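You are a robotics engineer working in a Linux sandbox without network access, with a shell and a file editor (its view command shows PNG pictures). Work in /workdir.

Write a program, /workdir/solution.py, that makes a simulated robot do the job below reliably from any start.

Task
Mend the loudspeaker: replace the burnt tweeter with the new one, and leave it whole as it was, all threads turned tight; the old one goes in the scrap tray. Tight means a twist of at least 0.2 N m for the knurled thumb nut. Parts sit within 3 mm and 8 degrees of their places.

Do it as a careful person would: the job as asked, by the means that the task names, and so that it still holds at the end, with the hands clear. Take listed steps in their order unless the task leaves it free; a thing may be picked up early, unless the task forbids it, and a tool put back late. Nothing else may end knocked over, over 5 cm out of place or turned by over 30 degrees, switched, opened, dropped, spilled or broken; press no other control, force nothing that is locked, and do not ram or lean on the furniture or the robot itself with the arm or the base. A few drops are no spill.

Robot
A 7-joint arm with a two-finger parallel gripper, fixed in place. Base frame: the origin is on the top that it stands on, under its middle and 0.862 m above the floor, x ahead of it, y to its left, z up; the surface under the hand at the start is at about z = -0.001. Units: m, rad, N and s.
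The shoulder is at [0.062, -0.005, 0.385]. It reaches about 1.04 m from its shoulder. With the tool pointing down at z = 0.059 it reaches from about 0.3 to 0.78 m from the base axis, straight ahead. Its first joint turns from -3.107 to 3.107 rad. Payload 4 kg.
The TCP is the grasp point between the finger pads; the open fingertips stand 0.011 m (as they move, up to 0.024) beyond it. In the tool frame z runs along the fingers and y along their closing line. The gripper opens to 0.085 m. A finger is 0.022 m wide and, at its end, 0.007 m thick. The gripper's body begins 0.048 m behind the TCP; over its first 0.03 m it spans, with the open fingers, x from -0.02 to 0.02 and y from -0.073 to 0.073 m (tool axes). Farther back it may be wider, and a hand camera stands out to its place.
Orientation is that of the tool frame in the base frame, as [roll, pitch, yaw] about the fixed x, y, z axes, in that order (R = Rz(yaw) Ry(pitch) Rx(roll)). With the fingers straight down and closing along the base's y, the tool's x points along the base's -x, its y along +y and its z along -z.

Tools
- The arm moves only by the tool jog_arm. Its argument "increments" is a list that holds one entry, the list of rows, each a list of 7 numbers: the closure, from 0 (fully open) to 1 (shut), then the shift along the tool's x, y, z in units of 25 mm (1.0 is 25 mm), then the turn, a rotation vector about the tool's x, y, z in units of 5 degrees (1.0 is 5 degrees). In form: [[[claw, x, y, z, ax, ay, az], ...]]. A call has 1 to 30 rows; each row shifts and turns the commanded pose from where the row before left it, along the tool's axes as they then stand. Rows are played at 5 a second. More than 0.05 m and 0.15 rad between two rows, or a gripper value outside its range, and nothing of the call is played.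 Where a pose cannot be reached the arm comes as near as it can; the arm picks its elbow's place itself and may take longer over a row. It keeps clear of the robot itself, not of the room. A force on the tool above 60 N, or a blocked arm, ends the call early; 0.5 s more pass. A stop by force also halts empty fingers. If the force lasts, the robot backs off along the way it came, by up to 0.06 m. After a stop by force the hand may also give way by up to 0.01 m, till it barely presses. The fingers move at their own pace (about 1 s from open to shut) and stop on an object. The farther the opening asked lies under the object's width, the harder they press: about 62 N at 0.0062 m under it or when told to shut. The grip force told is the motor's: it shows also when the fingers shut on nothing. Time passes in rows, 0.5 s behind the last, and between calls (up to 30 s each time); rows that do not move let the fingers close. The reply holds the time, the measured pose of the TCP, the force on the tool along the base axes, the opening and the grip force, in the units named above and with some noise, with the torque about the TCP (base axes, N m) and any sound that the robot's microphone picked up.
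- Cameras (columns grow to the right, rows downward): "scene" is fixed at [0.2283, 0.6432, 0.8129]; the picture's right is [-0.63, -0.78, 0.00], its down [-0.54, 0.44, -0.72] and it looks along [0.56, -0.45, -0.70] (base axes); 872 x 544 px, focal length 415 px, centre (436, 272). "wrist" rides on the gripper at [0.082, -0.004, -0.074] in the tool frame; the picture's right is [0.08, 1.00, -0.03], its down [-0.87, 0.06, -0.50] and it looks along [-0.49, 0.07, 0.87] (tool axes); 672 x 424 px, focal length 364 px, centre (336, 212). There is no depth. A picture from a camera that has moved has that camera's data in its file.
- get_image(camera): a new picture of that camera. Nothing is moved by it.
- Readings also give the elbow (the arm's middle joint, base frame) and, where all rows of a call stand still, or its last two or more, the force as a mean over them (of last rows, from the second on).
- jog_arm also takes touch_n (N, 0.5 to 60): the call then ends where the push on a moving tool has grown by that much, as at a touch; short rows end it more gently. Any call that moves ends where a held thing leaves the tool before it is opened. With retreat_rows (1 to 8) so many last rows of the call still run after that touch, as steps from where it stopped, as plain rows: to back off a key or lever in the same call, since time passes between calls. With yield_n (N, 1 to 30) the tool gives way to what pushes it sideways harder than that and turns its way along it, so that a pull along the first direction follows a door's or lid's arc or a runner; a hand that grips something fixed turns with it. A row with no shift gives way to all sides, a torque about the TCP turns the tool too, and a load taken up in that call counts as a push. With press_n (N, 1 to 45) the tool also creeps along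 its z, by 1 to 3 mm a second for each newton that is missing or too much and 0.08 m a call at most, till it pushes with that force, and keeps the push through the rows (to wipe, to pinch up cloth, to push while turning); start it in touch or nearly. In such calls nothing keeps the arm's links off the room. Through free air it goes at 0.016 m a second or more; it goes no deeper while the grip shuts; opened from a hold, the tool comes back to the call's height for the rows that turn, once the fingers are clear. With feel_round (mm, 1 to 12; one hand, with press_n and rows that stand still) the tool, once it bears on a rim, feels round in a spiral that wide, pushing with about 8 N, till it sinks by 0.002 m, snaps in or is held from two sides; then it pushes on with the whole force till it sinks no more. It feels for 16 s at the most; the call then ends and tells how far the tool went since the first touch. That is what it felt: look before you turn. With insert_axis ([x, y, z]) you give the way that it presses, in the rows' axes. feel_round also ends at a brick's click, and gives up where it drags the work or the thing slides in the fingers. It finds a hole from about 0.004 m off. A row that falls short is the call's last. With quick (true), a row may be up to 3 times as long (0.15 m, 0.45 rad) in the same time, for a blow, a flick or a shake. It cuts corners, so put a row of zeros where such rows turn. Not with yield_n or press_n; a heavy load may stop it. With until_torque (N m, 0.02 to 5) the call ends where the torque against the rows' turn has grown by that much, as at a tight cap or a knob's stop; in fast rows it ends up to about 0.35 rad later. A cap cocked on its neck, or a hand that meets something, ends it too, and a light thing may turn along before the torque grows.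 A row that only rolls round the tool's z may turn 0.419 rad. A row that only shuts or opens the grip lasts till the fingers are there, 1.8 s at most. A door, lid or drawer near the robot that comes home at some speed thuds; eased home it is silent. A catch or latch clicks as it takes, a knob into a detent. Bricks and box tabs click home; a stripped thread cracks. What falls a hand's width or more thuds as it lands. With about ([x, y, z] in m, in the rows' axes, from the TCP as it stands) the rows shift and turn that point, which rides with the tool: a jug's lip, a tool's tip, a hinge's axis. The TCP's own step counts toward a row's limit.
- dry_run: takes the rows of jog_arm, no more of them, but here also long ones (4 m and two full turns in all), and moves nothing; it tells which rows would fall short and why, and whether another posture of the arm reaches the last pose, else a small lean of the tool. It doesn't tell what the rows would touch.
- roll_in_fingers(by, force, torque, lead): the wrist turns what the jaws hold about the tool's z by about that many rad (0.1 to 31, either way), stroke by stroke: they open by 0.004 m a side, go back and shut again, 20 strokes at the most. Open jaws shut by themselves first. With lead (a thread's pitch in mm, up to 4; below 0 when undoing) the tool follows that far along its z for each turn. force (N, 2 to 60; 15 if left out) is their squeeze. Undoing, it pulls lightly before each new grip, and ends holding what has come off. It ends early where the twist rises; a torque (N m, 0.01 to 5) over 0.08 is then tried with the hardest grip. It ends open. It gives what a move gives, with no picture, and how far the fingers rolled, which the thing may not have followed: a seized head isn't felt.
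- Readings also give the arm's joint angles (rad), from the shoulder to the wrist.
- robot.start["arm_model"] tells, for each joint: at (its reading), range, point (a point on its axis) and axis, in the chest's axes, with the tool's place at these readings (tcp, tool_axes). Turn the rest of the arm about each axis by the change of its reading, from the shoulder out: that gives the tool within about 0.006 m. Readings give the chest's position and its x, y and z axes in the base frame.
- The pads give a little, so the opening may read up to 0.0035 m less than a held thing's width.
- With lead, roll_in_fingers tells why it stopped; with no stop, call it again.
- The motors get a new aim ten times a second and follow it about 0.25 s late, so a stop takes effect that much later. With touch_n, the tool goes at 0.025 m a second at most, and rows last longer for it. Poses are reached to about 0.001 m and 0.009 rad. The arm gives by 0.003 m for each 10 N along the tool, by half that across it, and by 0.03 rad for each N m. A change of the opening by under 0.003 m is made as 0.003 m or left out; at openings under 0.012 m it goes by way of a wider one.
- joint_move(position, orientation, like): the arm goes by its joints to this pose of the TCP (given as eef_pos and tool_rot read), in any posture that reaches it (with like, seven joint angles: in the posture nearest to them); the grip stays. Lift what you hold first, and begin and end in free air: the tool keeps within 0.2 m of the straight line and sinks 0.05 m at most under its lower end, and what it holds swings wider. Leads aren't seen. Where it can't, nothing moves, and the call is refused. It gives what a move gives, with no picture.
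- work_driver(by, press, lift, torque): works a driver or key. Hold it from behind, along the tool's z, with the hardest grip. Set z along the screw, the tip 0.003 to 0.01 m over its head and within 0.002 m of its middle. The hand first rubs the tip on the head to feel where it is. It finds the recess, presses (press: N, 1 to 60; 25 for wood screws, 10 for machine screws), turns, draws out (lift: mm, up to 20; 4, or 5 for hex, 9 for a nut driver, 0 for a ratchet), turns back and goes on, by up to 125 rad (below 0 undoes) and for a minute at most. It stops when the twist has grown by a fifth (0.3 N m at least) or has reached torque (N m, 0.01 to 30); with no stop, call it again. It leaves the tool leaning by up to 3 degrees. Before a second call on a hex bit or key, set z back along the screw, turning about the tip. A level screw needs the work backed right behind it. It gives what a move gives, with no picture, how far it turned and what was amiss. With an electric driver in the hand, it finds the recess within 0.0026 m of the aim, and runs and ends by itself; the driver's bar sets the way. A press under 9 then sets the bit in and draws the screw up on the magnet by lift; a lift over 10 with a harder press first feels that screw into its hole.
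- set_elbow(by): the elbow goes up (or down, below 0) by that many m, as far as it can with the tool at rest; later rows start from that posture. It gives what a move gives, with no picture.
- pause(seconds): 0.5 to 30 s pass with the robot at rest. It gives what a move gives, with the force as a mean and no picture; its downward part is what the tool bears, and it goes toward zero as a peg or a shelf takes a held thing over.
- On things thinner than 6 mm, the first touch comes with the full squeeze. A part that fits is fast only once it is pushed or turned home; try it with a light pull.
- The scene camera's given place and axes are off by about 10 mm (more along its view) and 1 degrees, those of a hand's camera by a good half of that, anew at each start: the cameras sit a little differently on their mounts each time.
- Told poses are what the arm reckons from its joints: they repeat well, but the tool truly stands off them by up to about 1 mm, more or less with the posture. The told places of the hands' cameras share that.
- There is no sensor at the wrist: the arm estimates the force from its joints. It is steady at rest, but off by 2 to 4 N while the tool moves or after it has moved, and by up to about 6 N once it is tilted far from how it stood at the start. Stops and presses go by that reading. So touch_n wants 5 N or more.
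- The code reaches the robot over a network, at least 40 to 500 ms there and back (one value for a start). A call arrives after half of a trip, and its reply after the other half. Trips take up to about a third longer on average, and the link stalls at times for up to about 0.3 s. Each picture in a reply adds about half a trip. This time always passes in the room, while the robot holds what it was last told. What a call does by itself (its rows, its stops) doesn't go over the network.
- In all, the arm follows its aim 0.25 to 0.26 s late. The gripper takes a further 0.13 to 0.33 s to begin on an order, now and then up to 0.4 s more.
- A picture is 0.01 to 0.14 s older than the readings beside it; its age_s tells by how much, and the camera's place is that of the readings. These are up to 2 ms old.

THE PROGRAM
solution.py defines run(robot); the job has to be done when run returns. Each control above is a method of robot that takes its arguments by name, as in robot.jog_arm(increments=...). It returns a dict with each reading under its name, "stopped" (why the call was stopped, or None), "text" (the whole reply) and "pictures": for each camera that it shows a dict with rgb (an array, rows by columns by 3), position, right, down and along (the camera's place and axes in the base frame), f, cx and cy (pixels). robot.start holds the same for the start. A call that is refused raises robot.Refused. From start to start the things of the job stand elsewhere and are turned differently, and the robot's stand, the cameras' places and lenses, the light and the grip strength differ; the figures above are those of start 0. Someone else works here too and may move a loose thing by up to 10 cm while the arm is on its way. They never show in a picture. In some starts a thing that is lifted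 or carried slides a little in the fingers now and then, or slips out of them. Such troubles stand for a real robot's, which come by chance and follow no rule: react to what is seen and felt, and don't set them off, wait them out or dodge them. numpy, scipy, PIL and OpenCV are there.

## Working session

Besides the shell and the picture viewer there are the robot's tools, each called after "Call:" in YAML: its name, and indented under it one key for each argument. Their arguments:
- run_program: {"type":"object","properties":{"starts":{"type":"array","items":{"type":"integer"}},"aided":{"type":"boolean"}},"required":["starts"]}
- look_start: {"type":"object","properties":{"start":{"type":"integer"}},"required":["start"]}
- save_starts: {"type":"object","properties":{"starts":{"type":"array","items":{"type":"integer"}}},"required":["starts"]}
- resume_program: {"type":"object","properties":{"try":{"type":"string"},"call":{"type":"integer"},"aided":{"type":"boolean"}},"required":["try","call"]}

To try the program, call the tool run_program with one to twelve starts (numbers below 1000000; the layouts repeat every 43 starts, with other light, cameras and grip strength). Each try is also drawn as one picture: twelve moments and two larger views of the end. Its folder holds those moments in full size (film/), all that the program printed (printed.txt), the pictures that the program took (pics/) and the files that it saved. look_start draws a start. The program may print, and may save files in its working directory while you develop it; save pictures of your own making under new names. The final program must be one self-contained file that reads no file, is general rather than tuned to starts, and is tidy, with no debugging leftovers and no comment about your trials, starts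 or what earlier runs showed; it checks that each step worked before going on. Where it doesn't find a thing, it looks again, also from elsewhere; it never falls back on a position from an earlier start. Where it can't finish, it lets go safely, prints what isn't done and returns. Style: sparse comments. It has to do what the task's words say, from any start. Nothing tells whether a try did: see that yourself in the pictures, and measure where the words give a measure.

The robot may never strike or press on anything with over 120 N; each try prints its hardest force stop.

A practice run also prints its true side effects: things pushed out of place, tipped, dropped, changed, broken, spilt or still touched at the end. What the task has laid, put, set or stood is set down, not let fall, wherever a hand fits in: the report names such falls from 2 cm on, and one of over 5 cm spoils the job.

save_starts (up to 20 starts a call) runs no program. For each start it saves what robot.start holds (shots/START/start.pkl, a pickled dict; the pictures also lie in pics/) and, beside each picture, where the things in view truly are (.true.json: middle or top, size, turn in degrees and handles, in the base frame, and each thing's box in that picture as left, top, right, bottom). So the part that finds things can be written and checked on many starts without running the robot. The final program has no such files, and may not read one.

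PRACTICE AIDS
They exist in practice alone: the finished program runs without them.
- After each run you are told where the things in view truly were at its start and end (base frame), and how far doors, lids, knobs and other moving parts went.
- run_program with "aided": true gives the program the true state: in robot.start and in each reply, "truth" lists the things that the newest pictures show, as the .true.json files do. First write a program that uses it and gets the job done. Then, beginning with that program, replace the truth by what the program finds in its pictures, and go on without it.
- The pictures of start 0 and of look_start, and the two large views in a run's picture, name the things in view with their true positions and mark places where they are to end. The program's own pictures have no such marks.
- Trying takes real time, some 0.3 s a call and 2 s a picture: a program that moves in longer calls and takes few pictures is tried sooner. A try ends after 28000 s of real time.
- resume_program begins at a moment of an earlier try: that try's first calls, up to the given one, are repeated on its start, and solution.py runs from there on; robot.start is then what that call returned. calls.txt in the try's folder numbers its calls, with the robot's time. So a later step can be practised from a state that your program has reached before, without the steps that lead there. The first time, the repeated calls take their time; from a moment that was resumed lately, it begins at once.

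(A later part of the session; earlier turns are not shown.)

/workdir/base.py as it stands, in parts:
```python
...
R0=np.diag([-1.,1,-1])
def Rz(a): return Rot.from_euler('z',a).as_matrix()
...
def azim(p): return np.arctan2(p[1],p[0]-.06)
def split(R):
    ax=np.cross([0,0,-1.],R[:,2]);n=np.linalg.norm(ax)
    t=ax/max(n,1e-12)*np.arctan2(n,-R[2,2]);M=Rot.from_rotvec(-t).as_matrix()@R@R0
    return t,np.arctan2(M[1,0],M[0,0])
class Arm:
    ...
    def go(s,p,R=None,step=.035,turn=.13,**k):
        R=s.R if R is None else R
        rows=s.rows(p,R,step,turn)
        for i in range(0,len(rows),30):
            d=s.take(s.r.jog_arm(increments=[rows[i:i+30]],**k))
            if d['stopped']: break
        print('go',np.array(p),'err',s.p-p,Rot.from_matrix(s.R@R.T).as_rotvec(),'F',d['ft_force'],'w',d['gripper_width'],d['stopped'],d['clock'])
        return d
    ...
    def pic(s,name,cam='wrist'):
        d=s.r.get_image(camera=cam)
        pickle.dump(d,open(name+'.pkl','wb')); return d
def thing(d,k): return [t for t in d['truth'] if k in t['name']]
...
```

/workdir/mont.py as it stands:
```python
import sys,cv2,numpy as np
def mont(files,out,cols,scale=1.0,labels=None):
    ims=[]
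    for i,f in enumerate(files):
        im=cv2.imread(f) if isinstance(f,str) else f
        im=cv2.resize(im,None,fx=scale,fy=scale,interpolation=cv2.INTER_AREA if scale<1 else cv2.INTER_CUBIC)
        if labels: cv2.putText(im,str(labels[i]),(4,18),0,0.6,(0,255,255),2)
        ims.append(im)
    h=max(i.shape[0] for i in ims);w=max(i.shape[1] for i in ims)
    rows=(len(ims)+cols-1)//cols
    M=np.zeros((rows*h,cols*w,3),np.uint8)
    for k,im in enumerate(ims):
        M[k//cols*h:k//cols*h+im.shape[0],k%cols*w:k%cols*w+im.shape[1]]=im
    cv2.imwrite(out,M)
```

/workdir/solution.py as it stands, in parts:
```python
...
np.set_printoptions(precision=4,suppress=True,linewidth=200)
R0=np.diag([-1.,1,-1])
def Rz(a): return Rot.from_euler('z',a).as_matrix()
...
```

```bash
cd /workdir; d=$(ls -d runs/* | tail -1); head -c 3500 $d/printed.txt; cat > last.py <<'E'
import sys,glob
from mont import *
d=sorted(glob.glob('runs/*'))[-1] if len(sys.argv)<2 or sys.argv[1]=='-' else glob.glob(f'runs/{sys.argv[1]}*')[0]
F=sorted(glob.glob(d+'/pics/*wrist.png'))
if len(sys.argv)>2: F=eval('F['+sys.argv[2]+']') if ':' in sys.argv[2] else [F[int(i)] for i in sys.argv[2].split(',')]
sc=float(sys.argv[3]) if len(sys.argv)>3 else 0.75
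mont(F,'view/a.png',min(len(F),int(2050/(672*sc)) if len(F)>9 else 3),sc,[f.split('/')[-1][:3] for f in F]);print(len(F))
E
python3 last.py
```

```text
go [0.521 0.046 0.19 ] err [0.0007 0.0006 0.0018] [-0.0005  0.0036  0.0052] F [0.2, -1.9, -1.3] w 0.0384 None 103.7
go [0.521 0.046 0.157] err [ 0.0004 -0.0011 -0.001 ] [ 0.0001 -0.0006 -0.0028] F [1.9, -0.9, -0.4] w 0.0384 None 104.5
{'stopped': None, 'clock': 168.7, 'eef_pos': [0.5211, 0.0456, 0.1582], 'tool_rot': [-3.14, 0.002, -2.485], 'ft_force': [0.8, -2.0, -0.9], 'mean force': [0.63, -1.88, -1.03], 'wrist_torque': [0.41, 0.13, -0.16], 'gripper_width': 0.0381, 'gripper_force': 0.0, 'joint angles': [-0.475, 0.937, -0.974, 1.758, 0.932, 0.981, 2.918], 'fingers rolled': -14.661, 'strokes': 5}
    new tweet [0.356, 0.046, 0.026] -67.0 0 | tweeter c [0.528, -0.004, 0.126] -171.0 0 | knurled t [0.521, 0.045, 0.141] -140.0 0 | knurled t [0.535, -0.052, 0.137] -158.0 0 | burnt twe [0.528, -0.004, 0.122] -171.0 0
{'stopped': 'it has come off its thread and is still held', 'clock': 204.3, 'eef_pos': [0.5216, 0.0459, 0.164], 'tool_rot': [3.14, 0.004, -2.487], 'ft_force': [2.5, 0.1, -1.4], 'wrist_torque': [-0.06, 0.4, -0.17], 'gripper_width': 0.026, 'gripper_force': 61.8, 'joint angles': [-0.478, 0.927, -0.976, 1.751, 0.915, 0.986, 2.93], 'fingers rolled': -6.283, 'strokes': 3}
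    new tweet [0.356, 0.046, 0.026] -67.0 0 | tweeter c [0.528, -0.004, 0.126] -171.0 0 | knurled t [0.521, 0.046, 0.147] -140.0 0 | knurled t [0.535, -0.052, 0.137] -158.0 0 | burnt twe [0.528, -0.004, 0.122] -171.0 0
go [0.5216 0.0459 0.194 ] err [ 0.0006 -0.0007 -0.0008] [0.0038 0.0016 0.002 ] F [-0.6, -2.1, 0.3] w 0.0223 None 215.5
go [0.521 0.046 0.19 ] err [ 0.0001  0.0004 -0.0003] [-0.0001  0.0006  0.0012] F [-1.2, -0.5, -0.5] w 0.0223 None 217.9
go [ 0.4  -0.03  0.19] err [-0.0007  0.0008  0.0002] [ 0.0026 -0.0039  0.001 ] F [1.4, -1.8, 0.3] w 0.0223 None 219.7
go [ 0.4  -0.03  0.05] err [ 0.0003 -0.0005 -0.0009] [-0.0027  0.0049  0.    ] F [-0.8, -0.3, 0.3] w 0.0223 None 221.3
go [ 0.4  -0.03  0.02] err [-0.0001 -0.0003  0.0124] [ 0.0001 -0.001   0.    ] F [1.2, -0.3, -0.6] w 0.0223 stopped in row 12: the force on the tool changed by as much as was asked; the commanded pose now lies on the row's line, as far along as the tool got 224.3
grip 0.045 0.0456 0.1 [2.0, 0.0, -0.5] [ 0.3994 -0.0308  0.0325]
go [ 0.4  -0.03  0.19] err [0.0001 0.0004 0.0002] [-0.0028 -0.0014 -0.002 ] F [-0.3, -0.4, -0.2] w 0.0456 None 227.4
    new tweet [0.356, 0.046, 0.026] -67.0 0 | tweeter c [0.528, -0.004, 0.126] -171.0 0 | knurled t [0.521, 0.046, 0.141] 123.0 0 | knurled t [0.535, -0.052, 0.137] -158.0 0 | burnt twe [0.528, -0.004, 0.122] -171.0 0
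go [ 0.535 -0.052  0.19 ] err [-0.0002 -0.0004 -0.0009] [-0.0015  0.0038 -0.    ] F [0.7, -1.3, -2.4] w 0.0456 None 229.0
go [ 0.535 -0.052  0.155] err [0.0005 0.0005 0.    ] [ 0.0014 -0.0028  0.    ] F [1.9, -0.6, 0.4] w 0.0456 None 231.0
{'stopped': None, 'clock': 294.5, 'eef_pos': [0.5357, -0.0519, 0.158], 'tool_rot': [3.133, 0.009, -2.831], 'ft_force': [0.0, -1.6, -1.5], 'mean force': [0.16, -1.65, -1.48], 'wrist_torque': [0.14, 0.02, -0.04], 'gripper_width': 0.0381, 'gripper_force': 0.0, 'joint angles': [-0.642, 0.92, -0.895, 1.705, 0.853, 0.949, 2.862], 'fingers rolled': -14.312, 'strokes': 5}
    new tweet [0.356, 0.046, 0.026] -67.0 0 | tweeter c [0.528, -0.003, 0.126] -171.0 0 | knurled t [0.521, 0.046, 0.141] 122.0 0 | knurled t [0.535, -0.052, 0.139] -59.0 0 | burnt twe [0.528, -0.002, 0.122] -169.0 0
{'stopped': None, 'clock': 366.6, 'eef_pos': [0.5352, -0.0521, 0.1592], 'tool_rot': [3.133, 0.007, -2.82], 'ft_force': [0.9, 111
```

View /workdir/view/a.png

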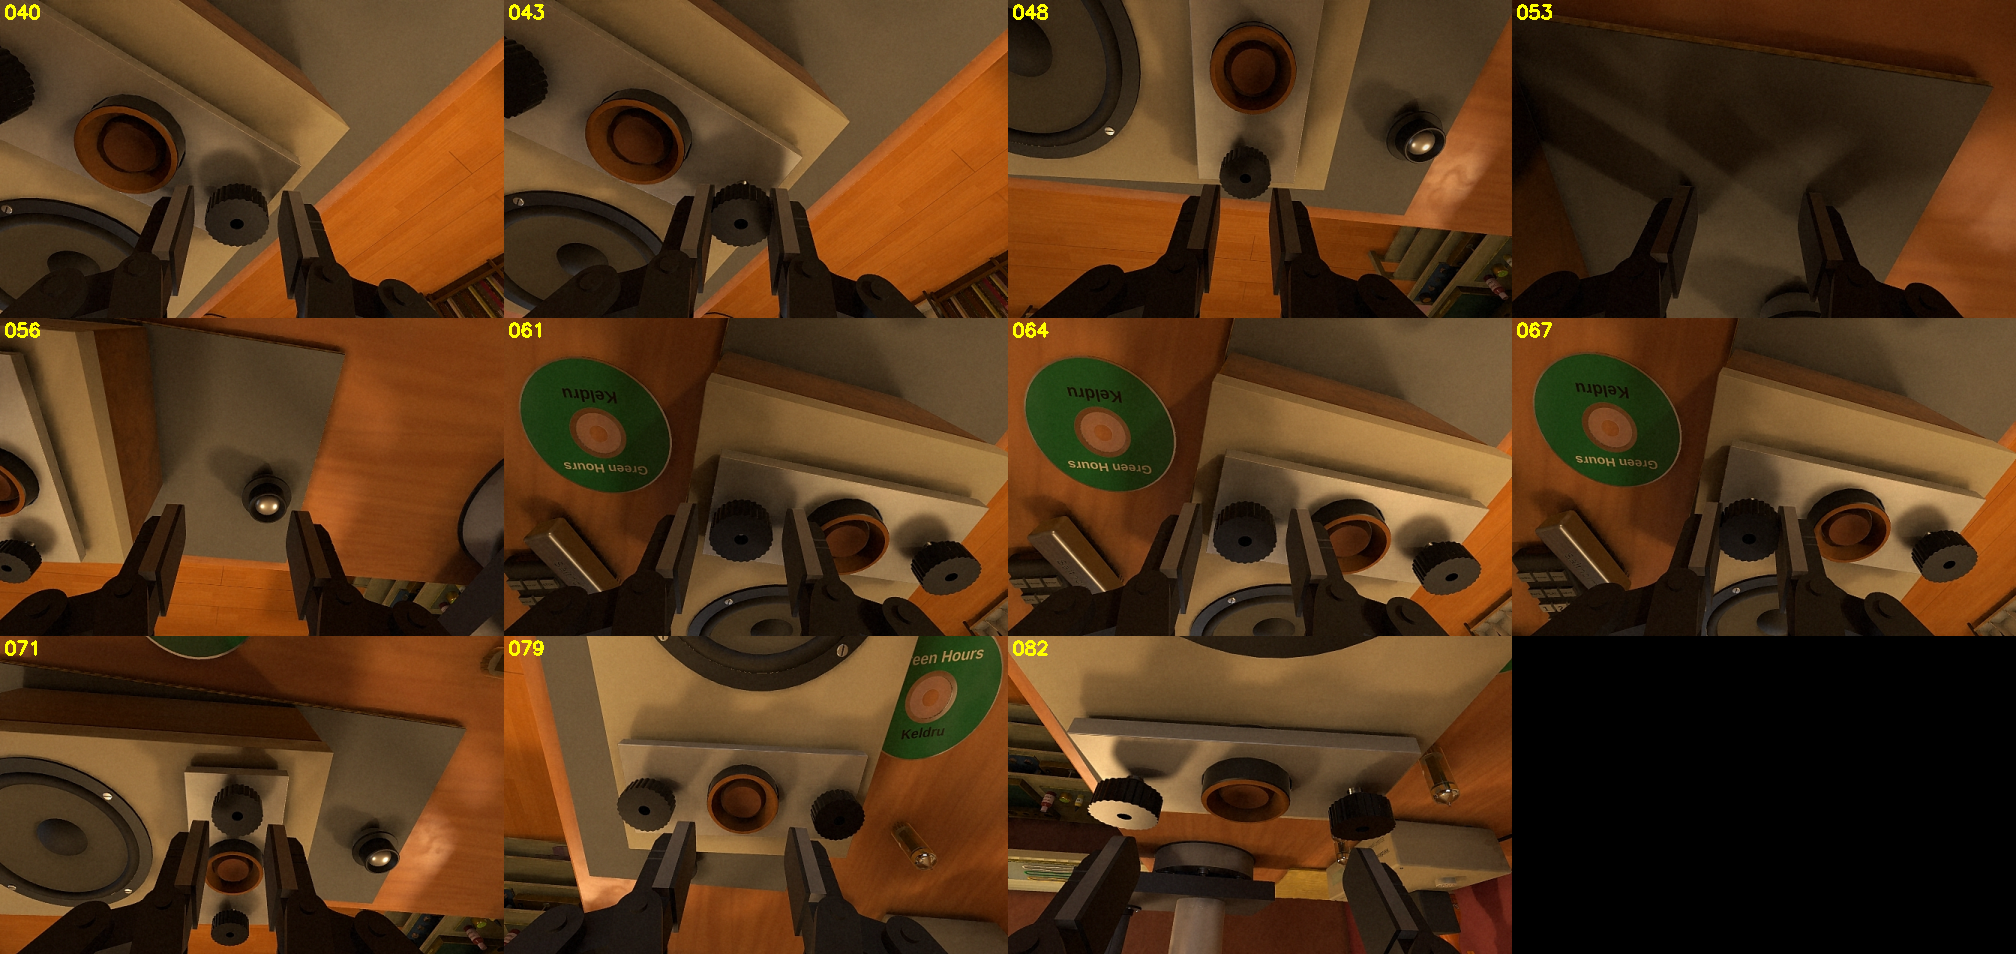

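```bash
cd /workdir; cat >> base.py <<'E'
def pose(p,rel,lean=0.,side=0.):
    az=azim(p)
    return Rot.from_rotvec(Rz(az)@[side,-lean,0]).as_matrix()@Rz(az+np.pi+rel)@R0
def span(p,R): return np.linalg.norm(p-.31*R[:,2]-[.06,0,.385])
def aim(S,target,R,dist,row=140):
    w=S['pictures']['wrist'];Rs=Rot.from_euler('xyz',S['tool_rot']).as_matrix()
    t=Rs.T@(np.array(w['position'])-S['eef_pos']);ray=Rs.T@(np.array(w['along'])+np.array(w['down'])*(row-w['cy'])/w['f']);ray/=np.linalg.norm(ray)
    return np.array(target)-R@(t+ray*dist)
def view(a,S,target,rel,dist,name,lean=0.,side=0.,row=140):
    for dl in (0,.1,-.1,.2,-.2,.3,-.3,.4,.5,.6,.7):
        R=pose(target,rel,lean+dl,side);p=aim(S,target,R,dist,row)
        if .27<span(p,R)<.715: break
    a.go(p,R,step=.045,turn=.145);return a.pic(name)
E
cat base.py > solution.py; cat >> solution.py <<'E'
def run(robot):
    a=Arm(robot); S=robot.start; pickle.dump(S,open('start.pkl','wb'))
    old=np.array(thing(S,'burnt')[0]['centre']); cab=np.array(thing(S,'cabinet')[0]['centre'])
    sg=np.sign(S['joint angles'][6]); print(S['joint angles'])
    a.go([a.p[0],a.p[1],max(a.p[2],.39)])
    d=view(a,S,cab+[0,0,.04],sg*1.57,.33,'v0'); print(a.last['joint angles'])
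    new=np.array(thing(d,'new tw')[0]['centre']); tray=thing(d,'tray')[0]; tray=np.array(tray.get('top',tray.get('centre')))
    mid=old*.6+cab*.4; mid[2]=old[2]+.01
    view(a,S,mid,sg*1.57,.19,'v1'); print(a.last['joint angles'])
    view(a,S,mid,0,.21,'v2',lean=.45,row=190); print(a.last['joint angles'])
    view(a,S,mid,0,.21,'v3',lean=-.25,row=170); print(a.last['joint angles'])
    view(a,S,mid,-sg*1.57,.19,'v4'); print(a.last['joint angles'])
    view(a,S,new,-sg*1.57,.27,'v5'); print(a.last['joint angles'])
    p=a.p+[.003,.002,0];R=a.R
    for i in range(4): a.go(p,R)
    view(a,S,tray,-sg*1.2,.3,'v6'); print(a.last['joint angles'])
E
```

```text
(no output)
```

Call:
run_program:
  starts: [3,4,6,23,28,31]
  aided: true

```text
start 3: the program ran to its end; ended at 21 s after 19 calls; force stops 0; side effects: none; picture: runs/007_start3/film.png
truly, at the start (base frame, m): bookshelf loudspeaker cabinet middle [0.036, -0.588, 0.064], turned -80.0 degrees; new tweeter middle [0.101, -0.818, 0.017], turned 44.0 degrees; tweeter clamp bracket middle [0.048, -0.654, 0.112], turned -80.0 degrees; knurled thumb nut middle [0.0, -0.663, 0.124], turned -165.0 degrees; knurled thumb nut middle [0.095, -0.645, 0.123], turned 93.0 degrees; burnt tweeter middle [0.048, -0.654, 0.108], turned -80.0 degrees; scrap tray top [0.076, -0.37, 0.003], turned 110.0 degrees; record washer suction lips middle [0.342, -0.225, 0.163], slid to -0.0 (shut 0.0, open 0.003); record washer suction arm middle [0.411, -0.216, 0.172], turned to 0.0 degrees (shut 0.0, open 54.0); remote next key middle [0.244, -0.397, 0.011], slid to -0.0 (shut 0.0, open 0.002); remote track three key middle [0.233, -0.377, 0.011], slid to -0.0 (shut 0.0, open 0.002); remote stop key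 middle [0.254, -0.418, 0.011], slid to -0.0 (shut 0.0, open 0.002); remote play key middle [0.257, -0.391, 0.011], slid to -0.0 (shut 0.0, open 0.002); remote track two key middle [0.246, -0.37, 0.011], slid to -0.0 (shut 0.0, open 0.002); remote track six key middle [0.223, -0.357, 0.011], slid to -0.0 (shut 0.0, open 0.002); remote pause key middle [0.267, -0.411, 0.011], slid to -0.0 (shut 0.0, open 0.002)
truly, at the end (base frame, m): bookshelf loudspeaker cabinet middle [0.036, -0.588, 0.064], turned -80.0 degrees; new tweeter middle [0.101, -0.818, 0.017], turned 44.0 degrees; tweeter clamp bracket middle [0.048, -0.654, 0.112], turned -80.0 degrees; knurled thumb nut middle [0.0, -0.663, 0.124], turned -165.0 degrees; knurled thumb nut middle [0.095, -0.645, 0.123], turned 93.0 degrees; burnt tweeter middle [0.048, -0.654, 0.108], turned -80.0 degrees; scrap tray top [0.076, -0.37, 0.003], turned 110.0 degrees; scrap tray middle [0.076, -0.37, 0.01], turned 110.0 degrees; record washer suction switch middle [0.165, -0.204, 0.071], turned to -0.0 degrees (shut 0.0, open 36.0); remote track six key middle [0.223, -0.357, 0.011], slid to -0.0 (shut 0.0, open 0.002); remote track three key middle [0.233, -0.377, 0.011], slid to -0.0 (shut 0.0, open 0.002); remote track five key middle [0.236, -0.35, 0.011], slid to -0.0 (shut 0.0, open 0.002); remote next key middle [0.244, -0.397, 0.011], slid to -0.0 (shut 0.0, open 0.002); remote track two key middle [0.246, -0.37, 0.011], slid to -0.0 (shut 0.0, open 0.002); remote track four key middle [0.249, -0.343, 0.011], slid to -0.0 (shut 0.0, open 0.002); remote control middle [0.243, -0.364, 0.0], turned -153.0 degrees
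truly, parts that move: record washer suction lips slides from 0 (shut) to 3 (open) mm: -0 at the start, -0 to -0 on the way, -0 at the end; record washer suction arm turns from 0 (shut) to 54 (open) degrees: 0 at the start, 0 to 0 on the way, 0 at the end; remote next key slides from 0 (shut) to 2 (open) mm: -0 at the start, -0 to -0 on the way, -0 at the end; remote track three key slides from 0 (shut) to 2 (open) mm: -0 at the start, -0 to -0 on the way, -0 at the end; remote stop key slides from 0 (shut) to 2 (open) mm: -0 at the start, -0 to -0 on the way, -0 at the end; remote play key slides from 0 (shut) to 2 (open) mm: -0 at the start, -0 to -0 on the way, -0 at the end; remote track two key slides from 0 (shut) to 2 (open) mm: -0 at the start, -0 to -0 on the way, -0 at the end; remote track six key slides from 0 (shut) to 2 (open) mm: -0 at the start, -0 to -0 on the way, -0 at the end
[-1.176, 0.33, 0.063, 1.557, -0.021, 1.255, -1.901]
go [ 0.2103 -0.4088  0.39  ] err [-0.0003  0.0001 -0.0004] [0. 0. 0.] F [0.3, -0.8, -0.4] w 0.0853 None 1.3
go [ 0.0309 -0.5717  0.3447] err [ 0.0004 -0.0004  0.0009] [ 0.0016 -0.0001 -0.0006] F [-1.1, -0.1, 2.3] w 0.0853 None 3.2
[-1.553, 0.677, 0.145, 1.079, -0.093, 1.393, -1.497]
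go [ 0.074  -0.6175  0.2236] err [ 0.0006 -0.0003 -0.001 ] [ 0.0004 -0.002  -0.0036] F [-1.2, 1.2, 1.5] w 0.0853 None 4.9
[-1.496, 0.887, 0.122, 1.072, -0.103, 1.187, -1.559]
go [ 0.0306 -0.5752  0.2226] err [-0.0009  0.0005  0.0009] [0.0001 0.0032 0.004 ] F [0.0, -0.6, 2.2] w 0.0853 None 8.0
[-1.78, 0.597, -0.213, 1.824, 0.37, 0.298, -0.293]
go [ 0.0299 -0.6345  0.2387] err [ 0.001  -0.0003 -0.0008] [-0.0041 -0.0035  0.003 ] F [-1.6, -0.6, 2.1] w 0.0853 None 10.0
[-1.66, 1.077, -0.154, 0.634, 0.129, 1.583, -0.024]
go [ 0.0124 -0.6376  0.2236] err [-0.0006  0.0001  0.0003] [ 0.0016  0.002  -0.0024] F [-0.7, 0.6, 1.4] w 0.0853 None 12.9
[-1.81, 0.986, -0.429, 0.932, 0.37, 1.288, 1.426]
go [ 0.0892 -0.7777  0.1957] err [-0.0003 -0.0003 -0.001 ] [0.0034 0.0004 0.0017] F [-0.8, 0.6, 0.9] w 0.0853 None 14.6
[-1.644, 1.168, -0.401, 0.653, 0.415, 1.072, 1.436]
go [ 0.0919 -0.776   0.1947] err [-0.      0.      0.0002] [-0.002  -0.0001 -0.    ] F [-1.4, -0.7, 1.5] w 0.0853 None 15.5
go [ 0.0919 -0.776   0.1947] err [-0.0002  0.      0.    ] [-0.002  -0.0001 -0.    ] F [-1.5, -0.8, 1.4] w 0.0853 None 16.3
go [ 0.0919 -0.776   0.1947] err [-0.0002  0.0001  0.    ] [-0.002  -0.0001 -0.    ] F [-1.5, -0.9, 1.4] w 0.0853 None 17.1
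go [ 0.0919 -0.776   0.1947] err [0.0012 0.0002 0.0003] [ 0.0069  0.0024 -0.001 ] F [-1.3, -1.0, 1.2] w 0.0853 None 18.0
go [ 0.0693 -0.3835  0.2148] err [-0.0001  0.0004 -0.001 ] [-0.004  -0.0007 -0.0004] F [-2.6, -2.0, 0.9] w 0.0853 None 20.6
[-1.848, 0.483, -0.405, 1.991, 0.281, 0.716, 0.946]

start 4: the program ran to its end; ended at 23 s after 19 calls; force stops 0; side effects: none; picture: runs/007_start4/film.png
truly, at the start (base frame, m): bookshelf loudspeaker cabinet middle [0.745, -0.016, 0.062], turned 179.0 degrees; new tweeter middle [0.503, -0.082, 0.018], turned 81.0 degrees; tweeter clamp bracket middle [0.685, -0.015, 0.108], turned 179.0 degrees; knurled thumb nut middle [0.686, 0.028, 0.117], turned 179.0 degrees; knurled thumb nut middle [0.684, -0.058, 0.118], turned 179.0 degrees; burnt tweeter middle [0.685, -0.015, 0.104], turned 179.0 degrees; scrap tray top [0.947, -0.087, 0.006], turned -131.0 degrees
truly, at the end (base frame, m): bookshelf loudspeaker cabinet middle [0.745, -0.016, 0.062], turned 179.0 degrees; new tweeter middle [0.503, -0.082, 0.018], turned 81.0 degrees; tweeter clamp bracket middle [0.685, -0.015, 0.108], turned 179.0 degrees; knurled thumb nut middle [0.686, 0.028, 0.117], turned 179.0 degrees; knurled thumb nut middle [0.684, -0.058, 0.118], turned 179.0 degrees; burnt tweeter middle [0.685, -0.015, 0.104], turned 179.0 degrees; scrap tray top [0.947, -0.087, 0.006], turned -131.0 degrees; scrap tray middle [0.947, -0.087, 0.014], turned -131.0 degrees; repair board middle [0.765, -0.038, -0.002], turned 176.0 degrees; carbon record brush middle [0.826, -0.212, 0.009], turned 20.0 degrees; compact disc middle [0.661, -0.257, -0.006], turned -58.0 degrees; power valve middle [0.584, -0.195, 0.023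], turned -148.0 degrees; power valve middle [0.526, -0.244, 0.023], turned -138.0 degrees; power valve middle [0.5, -0.203, 0.023], turned -77.0 degrees
truly, parts that move: remote stop key slides from 0 (shut) to 2 (open) mm: -0 at the start, -0 to -0 on the way, -0 at the end; remote next key slides from 0 (shut) to 2 (open) mm: -0 at the start, -0 to -0 on the way, -0 at the end; remote pause key slides from 0 (shut) to 2 (open) mm: -0 at the start, -0 to -0 on the way, -0 at the end; remote track three key slides from 0 (shut) to 2 (open) mm: -0 at the start, -0 to -0 on the way, -0 at the end; valve tester test key slides from 0 (shut) to 2 (open) mm: -0 at the start, -0 to -0 on the way, -0 at the end
[-0.103, 0.473, -0.759, 1.515, 0.333, 1.285, 2.443]
go [0.4747 0.1728 0.39  ] err [-0.0006 -0.0002  0.0002] [0. 0. 0.] F [0.4, 2.0, -2.9] w 0.0851 None 1.3
go [ 0.746  -0.0066  0.3449] err [ 0.      0.0003 -0.0017] [0.004  0.0023 0.0014] F [-1.5, -0.9, 0.4] w 0.0851 None 4.4
[-0.082, 0.969, -0.293, 0.541, 0.246, 1.553, 1.48]
go [ 0.7237 -0.0436  0.221 ] err [-0.0005 -0.0013  0.0005] [-0.0031 -0.0055 -0.0013] F [0.8, -0.3, -1.1] w 0.0851 None 6.1
[-0.161, 1.037, -0.283, 0.789, 0.255, 1.337, 1.499]
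go [ 0.6628 -0.0298  0.2212] err [0.0009 0.0005 0.0007] [ 0.0015  0.001  -0.0016] F [-0.7, -0.5, -0.1] w 0.0851 None 9.4
[-0.028, 0.632, 0.045, 1.73, -0.129, 0.335, 0.147]
go [ 0.7089 -0.0314  0.235 ] err [-0.0001 -0.0002  0.0003] [-0.0035  0.0021  0.0049] F [-0.7, 0.4, -2.2] w 0.0851 None 11.4
[-0.012, 1.014, 0.113, 0.757, -0.091, 1.426, 0.07]
go [0.6943 0.0128 0.221 ] err [-0.0003  0.0003 -0.0001] [ 0.      0.0016 -0.0053] F [-0.3, -0.3, 0.0] w 0.0851 None 14.5
[0.192, 0.951, 0.424, 0.986, -0.358, 1.269, -1.422]
go [ 0.4837 -0.0718  0.2019] err [ 0.0003 -0.0002 -0.0002] [-0.0006 -0.0035  0.001 ] F [-0.5, 0.2, -0.8] w 0.0851 None 16.8
[0.15, 0.572, 0.464, 1.874, -0.354, 0.773, -1.246]
go [ 0.487  -0.07    0.2017] err [0.0006 0.0002 0.0002] [0.0002 0.001  0.002 ] F [-0.7, 0.0, -2.4] w 0.0851 None 17.9
go [ 0.487  -0.07    0.2017] err [-0.0006 -0.0002 -0.0001] [0.0002 0.001  0.002 ] F [-0.4, 0.9, 0.2] w 0.0851 None 18.8
go [ 0.487  -0.07    0.2017] err [-0.0006 -0.0002 -0.0003] [0.0002 0.001  0.002 ] F [-0.4, 0.9, 0.2] w 0.0851 None 19.7
go [ 0.487  -0.07    0.2017] err [ 0.0006  0.0003 -0.0002] [0.0002 0.001  0.002 ] F [-0.4, 0.4, -0.7] w 0.0851 None 20.5
go [ 0.8445 -0.0866  0.1939] err [ 0.     -0.0024  0.0002] [ 0.0006 -0.0001 -0.0053] F [-3.1, -0.6, -3.1] w 0.0851 None 22.9
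[-0.007, 1.091, 0.321, 0.829, -0.377, 0.864, -1.011]

start 6: the program ran to its end; ended at 26 s after 19 calls; force stops 0; side effects: none; picture: runs/007_start6/film.png
truly, at the start (base frame, m): bookshelf loudspeaker cabinet middle [0.544, -0.05, 0.07], turned 166.0 degrees; new tweeter middle [0.294, -0.031, 0.019], turned 69.0 degrees; tweeter clamp bracket middle [0.469, -0.031, 0.124], turned 166.0 degrees; knurled thumb nut middle [0.483, 0.023, 0.135], turned 166.0 degrees; knurled thumb nut middle [0.455, -0.085, 0.135], turned 166.0 degrees; burnt tweeter middle [0.469, -0.031, 0.12], turned 166.0 degrees; scrap tray top [0.775, -0.162, 0.005], turned 2.0 degrees
truly, at the end (base frame, m): bookshelf loudspeaker cabinet middle [0.544, -0.05, 0.07], turned 166.0 degrees; new tweeter middle [0.294, -0.031, 0.019], turned 69.0 degrees; tweeter clamp bracket middle [0.469, -0.031, 0.124], turned 166.0 degrees; knurled thumb nut middle [0.483, 0.023, 0.135], turned 166.0 degrees; knurled thumb nut middle [0.455, -0.085, 0.135], turned 166.0 degrees; burnt tweeter middle [0.469, -0.031, 0.12], turned 166.0 degrees; scrap tray top [0.775, -0.162, 0.005], turned 2.0 degrees; scrap tray middle [0.775, -0.162, 0.013], turned 2.0 degrees; remote track six key middle [0.747, -0.335, 0.013], slid to -0.0 (shut 0.0, open 0.002); remote track three key middle [0.718, -0.34, 0.013], slid to -0.0 (shut 0.0, open 0.002); remote track eight key middle [0.779, -0.351, 0.013], slid to -0.0 (shut 0.0, open 0.002); remote track five key middle [0.75, -0.355, 0.013], slid to -0.0 (shut 0.0, open 0.002); remote next key middle [0.688, -0.344, 0.013], slid to -0.0 (shut 0.0, open 0.002); remote track two key middle [0.72, -0.359, 0.013], slid to -0.0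 (shut 0.0, open 0.002); remote track seven key middle [0.782, -0.37, 0.013], slid to -0.0 (shut 0.0, open 0.002); carbon record brush middle [0.591, -0.264, 0.01], turned -8.0 degrees
truly, parts that move: remote stop key slides from 0 (shut) to 2 (open) mm: -0 at the start, -0 to -0 on the way, -0 at the end; remote next key slides from 0 (shut) to 2 (open) mm: -0 at the start, -0 to -0 on the way, -0 at the end; valve tester test key slides from 0 (shut) to 2 (open) mm: -0 at the start, -0 to -0 on the way, -0 at the end; remote track six key slides from 0 (shut) to 2 (open) mm: -0 at the start, -0 to -0 on the way, -0 at the end; remote track three key slides from 0 (shut) to 2 (open) mm: -0 at the start, -0 to -0 on the way, -0 at the end; remote track eight key slides from 0 (shut) to 2 (open) mm: -0 at the start, -0 to -0 on the way, -0 at the end; remote track five key slides from 0 (shut) to 2 (open) mm: -0 at the start, -0 to -0 on the way, -0 at the end; remote track two key slides from 0 (shut) to 2 (open) mm: -0 at the start, -0 to -0 on the way, -0 at the end
[-0.138, 0.274, -0.791, 1.742, 0.206, 1.211, 2.435]
go [0.387  0.1741 0.39  ] err [-0.0003  0.0001  0.0007] [0. 0. 0.] F [-0.9, -1.8, -1.7] w 0.0853 None 0.9
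go [ 0.527  -0.0285  0.3474] err [ 0.001  -0.0002 -0.0008] [-0.0018  0.0018 -0.0011] F [-1.4, -0.1, -0.8] w 0.0853 None 4.1
[-0.262, 0.452, -0.304, 1.494, 0.141, 1.22, 1.405]
go [ 0.4863 -0.0587  0.2337] err [-0.0005  0.0003  0.0005] [-0.0023 -0.0034 -0.0023] F [-1.4, -1.4, -2.0] w 0.0853 None 6.1
[-0.335, 0.51, -0.281, 1.819, 0.185, 0.836, 1.445]
go [ 0.4579 -0.0247  0.2364] err [ 0.0001 -0.0002  0.0003] [0.0035 0.0027 0.0003] F [-0.3, -2.4, -1.7] w 0.0853 None 9.7
[0.009, 0.267, 0.08, 2.365, -0.227, 0.065, 0.199]
go [ 0.528  -0.0302  0.2446] err [0.0004 0.0005 0.0003] [-0.0017 -0.0019  0.0041] F [-0.3, -0.6, -1.8] w 0.0853 None 12.2
[0.04, 0.71, 0.188, 1.398, -0.117, 1.293, 0.082]
go [ 0.5116 -0.0185  0.2337] err [-0.0001  0.0002 -0.0002] [0.0043 0.0032 0.0017] F [-1.5, -0.9, -2.2] w 0.0853 None 15.7
[0.349, 0.579, 0.592, 1.761, -0.396, 0.925, -1.246]
go [ 0.3092 -0.0352  0.1991] err [-0.0008 -0.     -0.0011] [-0.004  -0.0071 -0.0023] F [-0.3, -1.6, -1.6] w 0.0853 None 18.1
[0.365, 0.297, 0.623, 2.438, -0.37, 0.482, -1.138]
go [ 0.3114 -0.0332  0.198 ] err [0.001  0.0005 0.    ] [-0.0017  0.0022  0.002 ] F [-0.5, -1.7, -1.8] w 0.0853 None 19.6
go [ 0.3114 -0.0332  0.198 ] err [-0.0004  0.     -0.0001] [-0.0017  0.0022  0.002 ] F [0.0, -1.4, -1.9] w 0.0853 None 20.6
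go [ 0.3114 -0.0332  0.198 ] err [ 0.     -0.0001 -0.0001] [ 0.0077  0.005  -0.006 ] F [-0.7, -1.0, -2.0] w 0.0853 None 21.6
go [ 0.3114 -0.0332  0.198 ] err [-0.0001  0.     -0.0001] [ 0.0003 -0.0051  0.002 ] F [-0.3, -1.3, -1.4] w 0.0853 None 22.6
go [ 0.7733 -0.1656  0.2147] err [ 0.0003 -0.0002 -0.0001] [-0.0064  0.0038 -0.0017] F [-1.5, -0.2, -0.4] w 0.0853 None 25.8
[-0.133, 1.187, 0.469, 0.475, -0.438, 1.429, -1.082]

start 23: the program ran to its end; ended at 26 s after 19 calls; force stops 0; side effects: none; picture: runs/007_start23/film.png
truly, at the start (base frame, m): bookshelf loudspeaker cabinet middle [0.153, 0.524, 0.072], turned 66.0 degrees; new tweeter middle [0.201, 0.802, 0.024], turned -61.0 degrees; tweeter clamp bracket middle [0.183, 0.589, 0.123], turned 66.0 degrees; knurled thumb nut middle [0.229, 0.568, 0.135], turned 123.0 degrees; knurled thumb nut middle [0.136, 0.61, 0.134], turned 66.0 degrees; burnt tweeter middle [0.183, 0.589, 0.119], turned 66.0 degrees; scrap tray top [0.039, 0.315, 0.01], turned 88.0 degrees
truly, at the end (base frame, m): bookshelf loudspeaker cabinet middle [0.153, 0.524, 0.072], turned 66.0 degrees; new tweeter middle [0.201, 0.802, 0.024], turned -61.0 degrees; tweeter clamp bracket middle [0.183, 0.589, 0.123], turned 66.0 degrees; knurled thumb nut middle [0.229, 0.568, 0.135], turned 123.0 degrees; knurled thumb nut middle [0.136, 0.61, 0.134], turned 66.0 degrees; burnt tweeter middle [0.183, 0.589, 0.119], turned 66.0 degrees; scrap tray top [0.039, 0.315, 0.01], turned 88.0 degrees; scrap tray middle [0.039, 0.315, 0.019], turned 88.0 degrees; record washer suction switch middle [-0.124, 0.16, 0.084], turned to -0.0 degrees (shut 0.0, open 36.0); remote track six key middle [-0.11, 0.348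, 0.017], slid to -0.0 (shut 0.0, open 0.002); remote track eight key middle [-0.125, 0.32, 0.017], slid to -0.0 (shut 0.0, open 0.002); remote track three key middle [-0.112, 0.375, 0.017], slid to -0.0 (shut 0.0, open 0.002); remote track five key middle [-0.127, 0.347, 0.017], slid to -0.0 (shut 0.0, open 0.002); remote track seven key middle [-0.143, 0.318, 0.017], slid to -0.0 (shut 0.0, open 0.002); remote track two key middle [-0.13, 0.373, 0.017], slid to -0.0 (shut 0.0, open 0.002); remote next key middle [-0.115, 0.402, 0.017], slid to -0.0 (shut 0.0, open 0.002)
truly, parts that move: remote stop key slides from 0 (shut) to 2 (open) mm: -0 at the start, -0 to -0 on the way, -0 at the end; remote next key slides from 0 (shut) to 2 (open) mm: -0 at the start, -0 to -0 on the way, -0 at the end; remote pause key slides from 0 (shut) to 2 (open) mm: -0 at the start, -0 to -0 on the way, -0 at the end; remote track three key slides from 0 (shut) to 2 (open) mm: -0 at the start, -0 to -0 on the way, -0 at the end; remote play key slides from 0 (shut) to 2 (open) mm: -0 at the start, -0 to -0 on the way, -0 at the end; valve tester test key slides from 0 (shut) to 2 (open) mm: -0 at the start, -0 to -0 on the way, -0 at the end; valve tester power switch turns from 0 (shut) to 36 (open) degrees: -0 at the start, -0 to -0 on the way, -0 at the end; remote track six key slides from 0 (shut) to 2 (open) mm: -0 at the start, -0 to -0 on the way, -0 at the end
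[0.466, 0.237, -0.302, 1.534, 0.068, 1.384, 2.363]
go [0.364  0.2593 0.426 ] err [0.0001 0.     0.    ] [0. 0. 0.] F [0.0, 0.0, 0.0] w 0.0853 None 1.3
go [0.1589 0.5405 0.3559] err [-0.0002  0.0005  0.0009] [ 0.0004 -0.0001 -0.0001] F [-0.5, -0.9, -0.9] w 0.0853 None 3.8
[1.211, 0.641, -0.346, 1.15, 0.208, 1.384, 1.433]
go [0.2074 0.569  0.2366] err [-0.     -0.0003 -0.0003] [-0.0012  0.0023  0.0039] F [-1.8, -0.7, -0.2] w 0.0853 None 5.2
[1.157, 0.831, -0.323, 1.19, 0.257, 1.161, 1.468]
go [0.1725 0.5073 0.2347] err [-0.0003 -0.0008 -0.0002] [ 0.0019 -0.0009 -0.0054] F [0.2, 0.0, -1.2] w 0.0853 None 8.6
[1.361, 0.468, 0.026, 2.011, -0.124, 0.213, 0.147]
go [0.1868 0.5772 0.2512] err [-0.0002  0.0006  0.0006] [ 0.0019 -0.0009  0.004 ] F [0.2, -1.4, -0.5] w 0.0853 None 11.0
[1.401, 1.016, 0.143, 0.733, -0.103, 1.648, 0.075]
go [0.1346 0.557  0.2366] err [ 0.0002  0.0002 -0.0001] [-0.0019 -0.0017 -0.0011] F [-0.4, -0.6, -0.3] w 0.0853 None 14.1
[1.702, 0.777, 0.499, 1.33, -0.379, 1.131, -1.358]
go [0.1758 0.7537 0.2027] err [-0.0001  0.      0.0001] [-0.0014  0.0004 -0.0037] F [-0.4, -0.1, -1.8] w 0.0853 None 16.7
[1.518, 1.19, 0.452, 0.52, -0.44, 1.279, -1.47]
go [0.1787 0.7557 0.2028] err [-0.0003 -0.0003 -0.0006] [-0.002   0.0004  0.002 ] F [-1.1, -0.1, -1.8] w 0.0853 None 17.9
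go [0.1787 0.7557 0.2028] err [-0.0001  0.0008  0.0008] [-0.002   0.0004  0.    ] F [-0.9, -0.4, -1.7] w 0.0853 None 18.9
go [0.1787 0.7557 0.2028] err [ 0.0009 -0.0005 -0.0014] [0.0072 0.0007 0.001 ] F [-0.2, -0.1, -0.7] w 0.0853 None 20.5
go [0.1787 0.7557 0.2028] err [ 0.     -0.0003  0.0008] [-0.001   0.0002  0.001 ] F [-0.5, -1.0, -0.9] w 0.0853 None 21.4
go [0.0371 0.2961 0.2247] err [-0.0012 -0.0004  0.0006] [0.0004 0.0002 0.0006] F [-1.1, 0.2, -1.3] w 0.0853 None 25.7
[1.381, 0.295, -0.326, 2.238, 0.159, 0.628, -1.384]

start 28: the program ran to its end; ended at 27 s after 19 calls; force stops 0; side effects: none; picture: runs/007_start28/film.png
truly, at the start (base frame, m): bookshelf loudspeaker cabinet middle [0.284, 0.51, 0.07], turned 60.0 degrees; new tweeter middle [0.202, 0.628, 0.018], turned 57.0 degrees; tweeter clamp bracket middle [0.321, 0.575, 0.124], turned 60.0 degrees; knurled thumb nut middle [0.368, 0.548, 0.136], turned 60.0 degrees; knurled thumb nut middle [0.274, 0.602, 0.136], turned 60.0 degrees; burnt tweeter middle [0.321, 0.575, 0.12], turned 60.0 degrees; scrap tray top [0.109, 0.348, 0.003], turned -178.0 degrees; record washer suction lips middle [-0.218, 0.415, 0.175], slid to -0.0 (shut 0.0, open 0.003); record washer suction arm middle [-0.281, 0.458, 0.185], turned to 0.0 degrees (shut 0.0, open 54.0); record washer suction switch middle [-0.092, 0.271, 0.076], turned to -0.0 degrees (shut 0.0, open 36.0); record middle [-0.339, 0.251, 0.168], turned 145.0 degrees; remote track seven key middle [-0.056, 0.424, 0.011], slid to -0.0 (shut 0.0, open 0.002); record washer platter middle [-0.339, 0.251, 0.159], turned to 0.0 degrees (shut 0.0, open 360.0); remote track four key middle [-0.05, 0.449, 0.011], slid to -0.0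 (shut 0.0, open 0.002); remote track eight key middle [-0.04, 0.42, 0.011], slid to -0.0 (shut 0.0, open 0.002); remote track one key middle [-0.043, 0.474, 0.011], slid to -0.0 (shut 0.0, open 0.002)
truly, at the end (base frame, m): bookshelf loudspeaker cabinet middle [0.284, 0.51, 0.07], turned 60.0 degrees; new tweeter middle [0.202, 0.628, 0.018], turned 57.0 degrees; tweeter clamp bracket middle [0.321, 0.575, 0.124], turned 60.0 degrees; knurled thumb nut middle [0.368, 0.548, 0.136], turned 60.0 degrees; knurled thumb nut middle [0.274, 0.602, 0.136], turned 60.0 degrees; burnt tweeter middle [0.321, 0.575, 0.12], turned 60.0 degrees; scrap tray top [0.109, 0.348, 0.003], turned -178.0 degrees; scrap tray middle [0.109, 0.348, 0.011], turned -178.0 degrees; remote track six key middle [-0.017, 0.441, 0.011], slid to -0.0 (shut 0.0, open 0.002); remote track three key middle [-0.01, 0.466, 0.011], slid to -0.0 (shut 0.0, open 0.002); remote track eight key middle [-0.04, 0.42, 0.011], slid to -0.0 (shut 0.0, open 0.002); remote track five key middle [-0.033, 0.445, 0.011], slid to -0.0 (shut 0.0, open 0.002); remote next key middle [-0.004, 0.491, 0.011], slid to -0.0 (shut 0.0, open 0.002); remote track two key middle [-0.027, 0.47, 0.011], slid to -0.0 (shut 0.0, open 0.002); record washer suction switch middle [-0.092, 0.271, 0.076], turned to -0.0 degrees (shut 0.0, open 36.0); remote track seven key middle [-0.056, 0.424, 0.011], slid to -0.0 (shut 0.0, open 0.002)
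truly, parts that move: record washer suction lips slides from 0 (shut) to 3 (open) mm: -0 at the start, -0 to -0 on the way, -0 at the end; record washer suction arm turns from 0 (shut) to 54 (open) degrees: 0 at the start, 0 to 0 on the way, 0 at the end; record washer suction switch turns from 0 (shut) to 36 (open) degrees: -0 at the start, -0 to -0 on the way, -0 at the end; remote track seven key slides from 0 (shut) to 2 (open) mm: -0 at the start, -0 to -0 on the way, -0 at the end; record washer platter turns from 0 (shut) to 360 (open) degrees: 0 at the start, 0 to 0 on the way, 0 at the end; remote track four key slides from 0 (shut) to 2 (open) mm: -0 at the start, -0 to -0 on the way, -0 at the end; remote track eight key slides from 0 (shut) to 2 (open) mm: -0 at the start, -0 to -0 on the way, -0 at the end; remote track one key slides from 0 (shut) to 2 (open) mm: -0 at the start, -0 to -0 on the way, -0 at the end
[1.672, 0.503, -0.471, 1.494, 0.236, 1.203, 0.962]
go [-0.1275  0.4372  0.39  ] err [0.0004 0.0001 0.0001] [ 0.002  0.002 -0.   ] F [-0.2, -1.1, 0.4] w 0.0852 None 1.1
go [0.2535 0.5034 0.3484] err [-0.0014 -0.0001  0.0005] [ 0.0034 -0.0037  0.0011] F [-0.3, -1.3, -0.7] w 0.0852 None 4.3
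[0.99, 0.621, -0.403, 1.223, 0.239, 1.337, 1.351]
go [0.32   0.5342 0.2359] err [ 0.0005 -0.0011  0.0003] [-0.0041 -0.0004  0.0038] F [1.0, 0.0, -0.6] w 0.0852 None 6.9
[0.942, 0.852, -0.367, 1.161, 0.297, 1.183, 1.415]
go [0.2855 0.5188 0.239 ] err [ 0.0003  0.0008 -0.0002] [-0.0003  0.0017 -0.0065] F [-0.4, -2.1, -0.5] w 0.0852 None 10.4
[1.189, 0.538, 0.038, 1.847, -0.042, 0.309, 0.019]
go [0.3081 0.572  0.2468] err [-0.0002 -0.0002 -0.0003] [-0.0025 -0.0006 -0.002 ] F [-0.4, -1.1, 0.6] w 0.0852 None 12.9
[1.183, 1.025, 0.077, 0.71, -0.063, 1.56, 0.014]
go [0.2924 0.5638 0.2359] err [-0.0004 -0.0003 -0.0011] [ 0.0005 -0.0002 -0.0002] F [-0.8, -1.2, 1.1] w 0.0852 None 17.0
[1.367, 0.873, 0.414, 1.108, -0.333, 1.223, -1.395]
go [0.2113 0.6401 0.1996] err [ 0.0007 -0.0006  0.0019] [-0.0011  0.0023  0.0016] F [0.5, -0.9, -0.8] w 0.0852 None 19.4
[1.463, 1.028, 0.356, 0.866, -0.318, 1.293, -1.401]
go [0.215  0.6415 0.2015] err [-0.0009  0.0009 -0.0002] [-0.002   0.0004  0.002 ] F [0.3, -1.3, -0.5] w 0.0852 None 21.4
go [0.215  0.6415 0.2015] err [ 0.0007 -0.0004 -0.0001] [0. 0. 0.] F [0.3, -1.3, -0.2] w 0.0852 None 22.3
go [0.215  0.6415 0.2015] err [-0.0007  0.0002 -0.0005] [-0.002   0.0004  0.002 ] F [0.4, -1.1, -0.4] w 0.0852 None 23.2
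go [0.215  0.6415 0.2015] err [0.0003 0.0006 0.0006] [ 0.0062  0.0037 -0.    ] F [1.0, -1.7, -0.3] w 0.0852 None 24.1
go [0.1207 0.3673 0.213 ] err [-0.0017 -0.0008 -0.0004] [-0.0002 -0.0062 -0.0009] F [0.7, -0.2, -0.2] w 0.0852 None 26.8
[1.504, 0.426, 0.122, 2.044, -0.07, 0.674, -1.108]

start 31: the program ran to its end; ended at 26 s after 19 calls; force stops 0; side effects: none; picture: runs/007_start31/film.png
truly, at the start (base frame, m): bookshelf loudspeaker cabinet middle [0.113, -0.526, 0.077], turned 100.0 degrees; new tweeter middle [0.053, -0.242, 0.025], turned -94.0 degrees; tweeter clamp bracket middle [0.101, -0.454, 0.131], turned 100.0 degrees; knurled thumb nut middle [0.152, -0.445, 0.143], turned 100.0 degrees; knurled thumb nut middle [0.049, -0.463, 0.144], turned 81.0 degrees; burnt tweeter middle [0.101, -0.454, 0.127], turned 100.0 degrees; scrap tray top [0.07, -0.777, 0.01], turned -88.0 degrees; power valve middle [-0.125, -0.301, 0.03], turned 161.0 degrees; power valve middle [-0.091, -0.251, 0.03], turned 178.0 degrees; power valve middle [-0.08, -0.38, 0.03], turned -161.0 degrees; valve tester test key middle [-0.236, -0.093, 0.079], slid to -0.0 (shut 0.0, open 0.002); valve tester middle [-0.283, -0.108, 0.072], turned 95.0 degrees; loudspeaker leaflet middle [-0.316, -0.622, 0.155], turned 95.0 degrees; compact disc middle [-0.139, -0.483, -0.002], turned -180.0 degrees; valve tester power switch middle [-0.246, -0.008, 0.09], turned to -0.0 degrees (shut 0.0, open 36.0); valve tester cord middle [-0.426, -0.342, 0.016]
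truly, at the end (base frame, m): bookshelf loudspeaker cabinet middle [0.113, -0.526, 0.077], turned 100.0 degrees; new tweeter middle [0.053, -0.242, 0.025], turned -94.0 degrees; tweeter clamp bracket middle [0.101, -0.454, 0.131], turned 100.0 degrees; knurled thumb nut middle [0.152, -0.445, 0.143], turned 100.0 degrees; knurled thumb nut middle [0.049, -0.463, 0.144], turned 81.0 degrees; burnt tweeter middle [0.101, -0.454, 0.127], turned 100.0 degrees; scrap tray top [0.07, -0.777, 0.01], turned -88.0 degrees; scrap tray middle [0.07, -0.777, 0.019], turned -88.0 degrees; remote track six key middle [-0.072, -0.782, 0.018], slid to -0.0 (shut 0.0, open 0.002); remote track three key middle [-0.083, -0.757, 0.018], slid to -0.0 (shut 0.0, open 0.002); remote track eight key middle [-0.076, -0.815, 0.018], slid to -0.0 (shut 0.0, open 0.002); remote next key middle [-0.095, -0.732, 0.018], slid to -0.0 (shut 0.0, open 0.002); remote track five key middle [-0.088, -0.79, 0.018], slid to -0.0 (shut 0.0, open 0.002); remote track two key middle [-0.1, -0.765, 0.018], slid to -0.0 (shut 0.0, open 0.002); remote stop key middle [-0.107, -0.707, 0.018], slid to -0.0 (shut 0.0, open 0.002); remote control middle [-0.096, -0.772, 0.007], turned 25.0 degrees
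truly, parts that move: valve tester test key slides from 0 (shut) to 2 (open) mm: -0 at the start, -0 to -0 on the way, -0 at the end; valve tester power switch turns from 0 (shut) to 36 (open) degrees: -0 at the start, -0 to -0 on the way, -0 at the end; remote stop key slides from 0 (shut) to 2 (open) mm: -0 at the start, -0 to -0 on the way, -0 at the end; remote next key slides from 0 (shut) to 2 (open) mm: -0 at the start, -0 to -0 on the way, -0 at the end; remote pause key slides from 0 (shut) to 2 (open) mm: -0 at the start, -0 to -0 on the way, -0 at the end; remote track three key slides from 0 (shut) to 2 (open) mm: -0 at the start, -0 to -0 on the way, -0 at the end; remote track six key slides from 0 (shut) to 2 (open) mm: -0 at the start, -0 to -0 on the way, -0 at the end; remote track eight key slides from 0 (shut) to 2 (open) mm: -0 at the start, -0 to -0 on the way, -0 at the end
[-2.176, 0.262, 0.077, 1.606, -0.021, 1.274, -0.885]
go [-0.1922 -0.3234  0.3902] err [ 0.0002 -0.0001 -0.0001] [0. 0. 0.] F [-0.2, 0.0, -0.1] w 0.0853 None 0.9
go [ 0.0745 -0.5453  0.3483] err [ 0.0014 -0.0001  0.    ] [0.0014 0.0022 0.0014] F [1.2, 0.6, 0.9] w 0.0853 None 3.4
[-1.58, 0.609, -0.066, 1.194, 0.04, 1.34, -1.524]
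go [ 0.1157 -0.4901  0.2375] err [-0.0012  0.      0.0002] [-0.0034 -0.0023  0.0002] F [0.7, -0.1, 0.1] w 0.0853 None 5.3
[-1.508, 0.604, -0.07, 1.595, 0.047, 0.941, -1.623]
go [ 0.1131 -0.4521  0.2441] err [0.0005 0.0002 0.0001] [ 0.0007  0.0033 -0.0003] F [0.7, 0.5, -0.6] w 0.0853 None 9.1
[-1.648, 0.36, -0.257, 2.182, 0.614, 0.195, -0.627]
go [ 0.1192 -0.5205  0.2444] err [0.0005 0.     0.0003] [-0.0005 -0.0055 -0.0022] F [1.2, 1.8, 0.3] w 0.0853 None 11.7
[-1.569, 0.848, -0.223, 1.136, 0.145, 1.422, -0.117]
go [ 0.0959 -0.4754  0.2375] err [-0.0011  0.0001 -0.0006] [-0.0039  0.0026  0.0092] F [0.8, 1.1, -0.9] w 0.0853 None 15.3
[-1.892, 0.665, -0.632, 1.644, 0.459, 0.983, 1.206]
go [ 0.0719 -0.2478  0.2006] err [0.0014 0.0006 0.0016] [ 0.0007  0.0039 -0.0073] F [0.6, 0.2, 0.1] w 0.0853 None 17.8
[-2.063, 0.398, -0.677, 2.314, 0.384, 0.653, 1.052]
go [ 0.0763 -0.2452  0.2022] err [-0.0002 -0.0011 -0.0003] [ 0.006  -0.0012  0.002 ] F [0.5, 0.4, -0.4] w 0.0853 None 19.3
go [ 0.0763 -0.2452  0.2022] err [-0.0002  0.0005  0.0006] [-0.0031 -0.0019  0.    ] F [0.9, 0.1, 0.2] w 0.0853 None 20.3
go [ 0.0763 -0.2452  0.2022] err [ 0.0004  0.0005 -0.0002] [-0.0031 -0.0019  0.002 ] F [0.7, 0.7, 1.5] w 0.0853 None 21.4
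go [ 0.0763 -0.2452  0.2022] err [0.0004 0.     0.    ] [ 0.006  -0.0012 -0.    ] F [0.2, 1.0, -0.2] w 0.0853 None 22.4
go [ 0.1021 -0.7341  0.2088] err [-0.0018  0.0003 -0.0001] [ 0.0034  0.0031 -0.0027] F [0.9, 1.9, -0.7] w 0.0853 None 25.4
[-1.648, 1.112, -0.452, 0.728, 0.461, 1.173, 0.969]
```

```bash
cd /workdir; ls runs
```

```text
004_start0
005_start0
006_start0
007_start23
007_start28
007_start3
007_start31
007_start4
007_start6
```

```bash
cd /workdir; sed -i 's/^R0=np.diag/import builtins\ndef print(*a): builtins.print(*a,file=open("log.txt","a"))\nR0=np.diag/' solution.py; python3 -c "
from mont import *
import pickle
I=[pickle.load(open(f'runs/007_start{s}/v{k}.pkl','rb'))['pictures']['wrist']['rgb'][...,::-1].copy() for s in (3,4,6,23,28,31) for k in (0,1,2,5,6)]
mont(I,'view/a.png',5,.6)"
```

```text
(no output)
```

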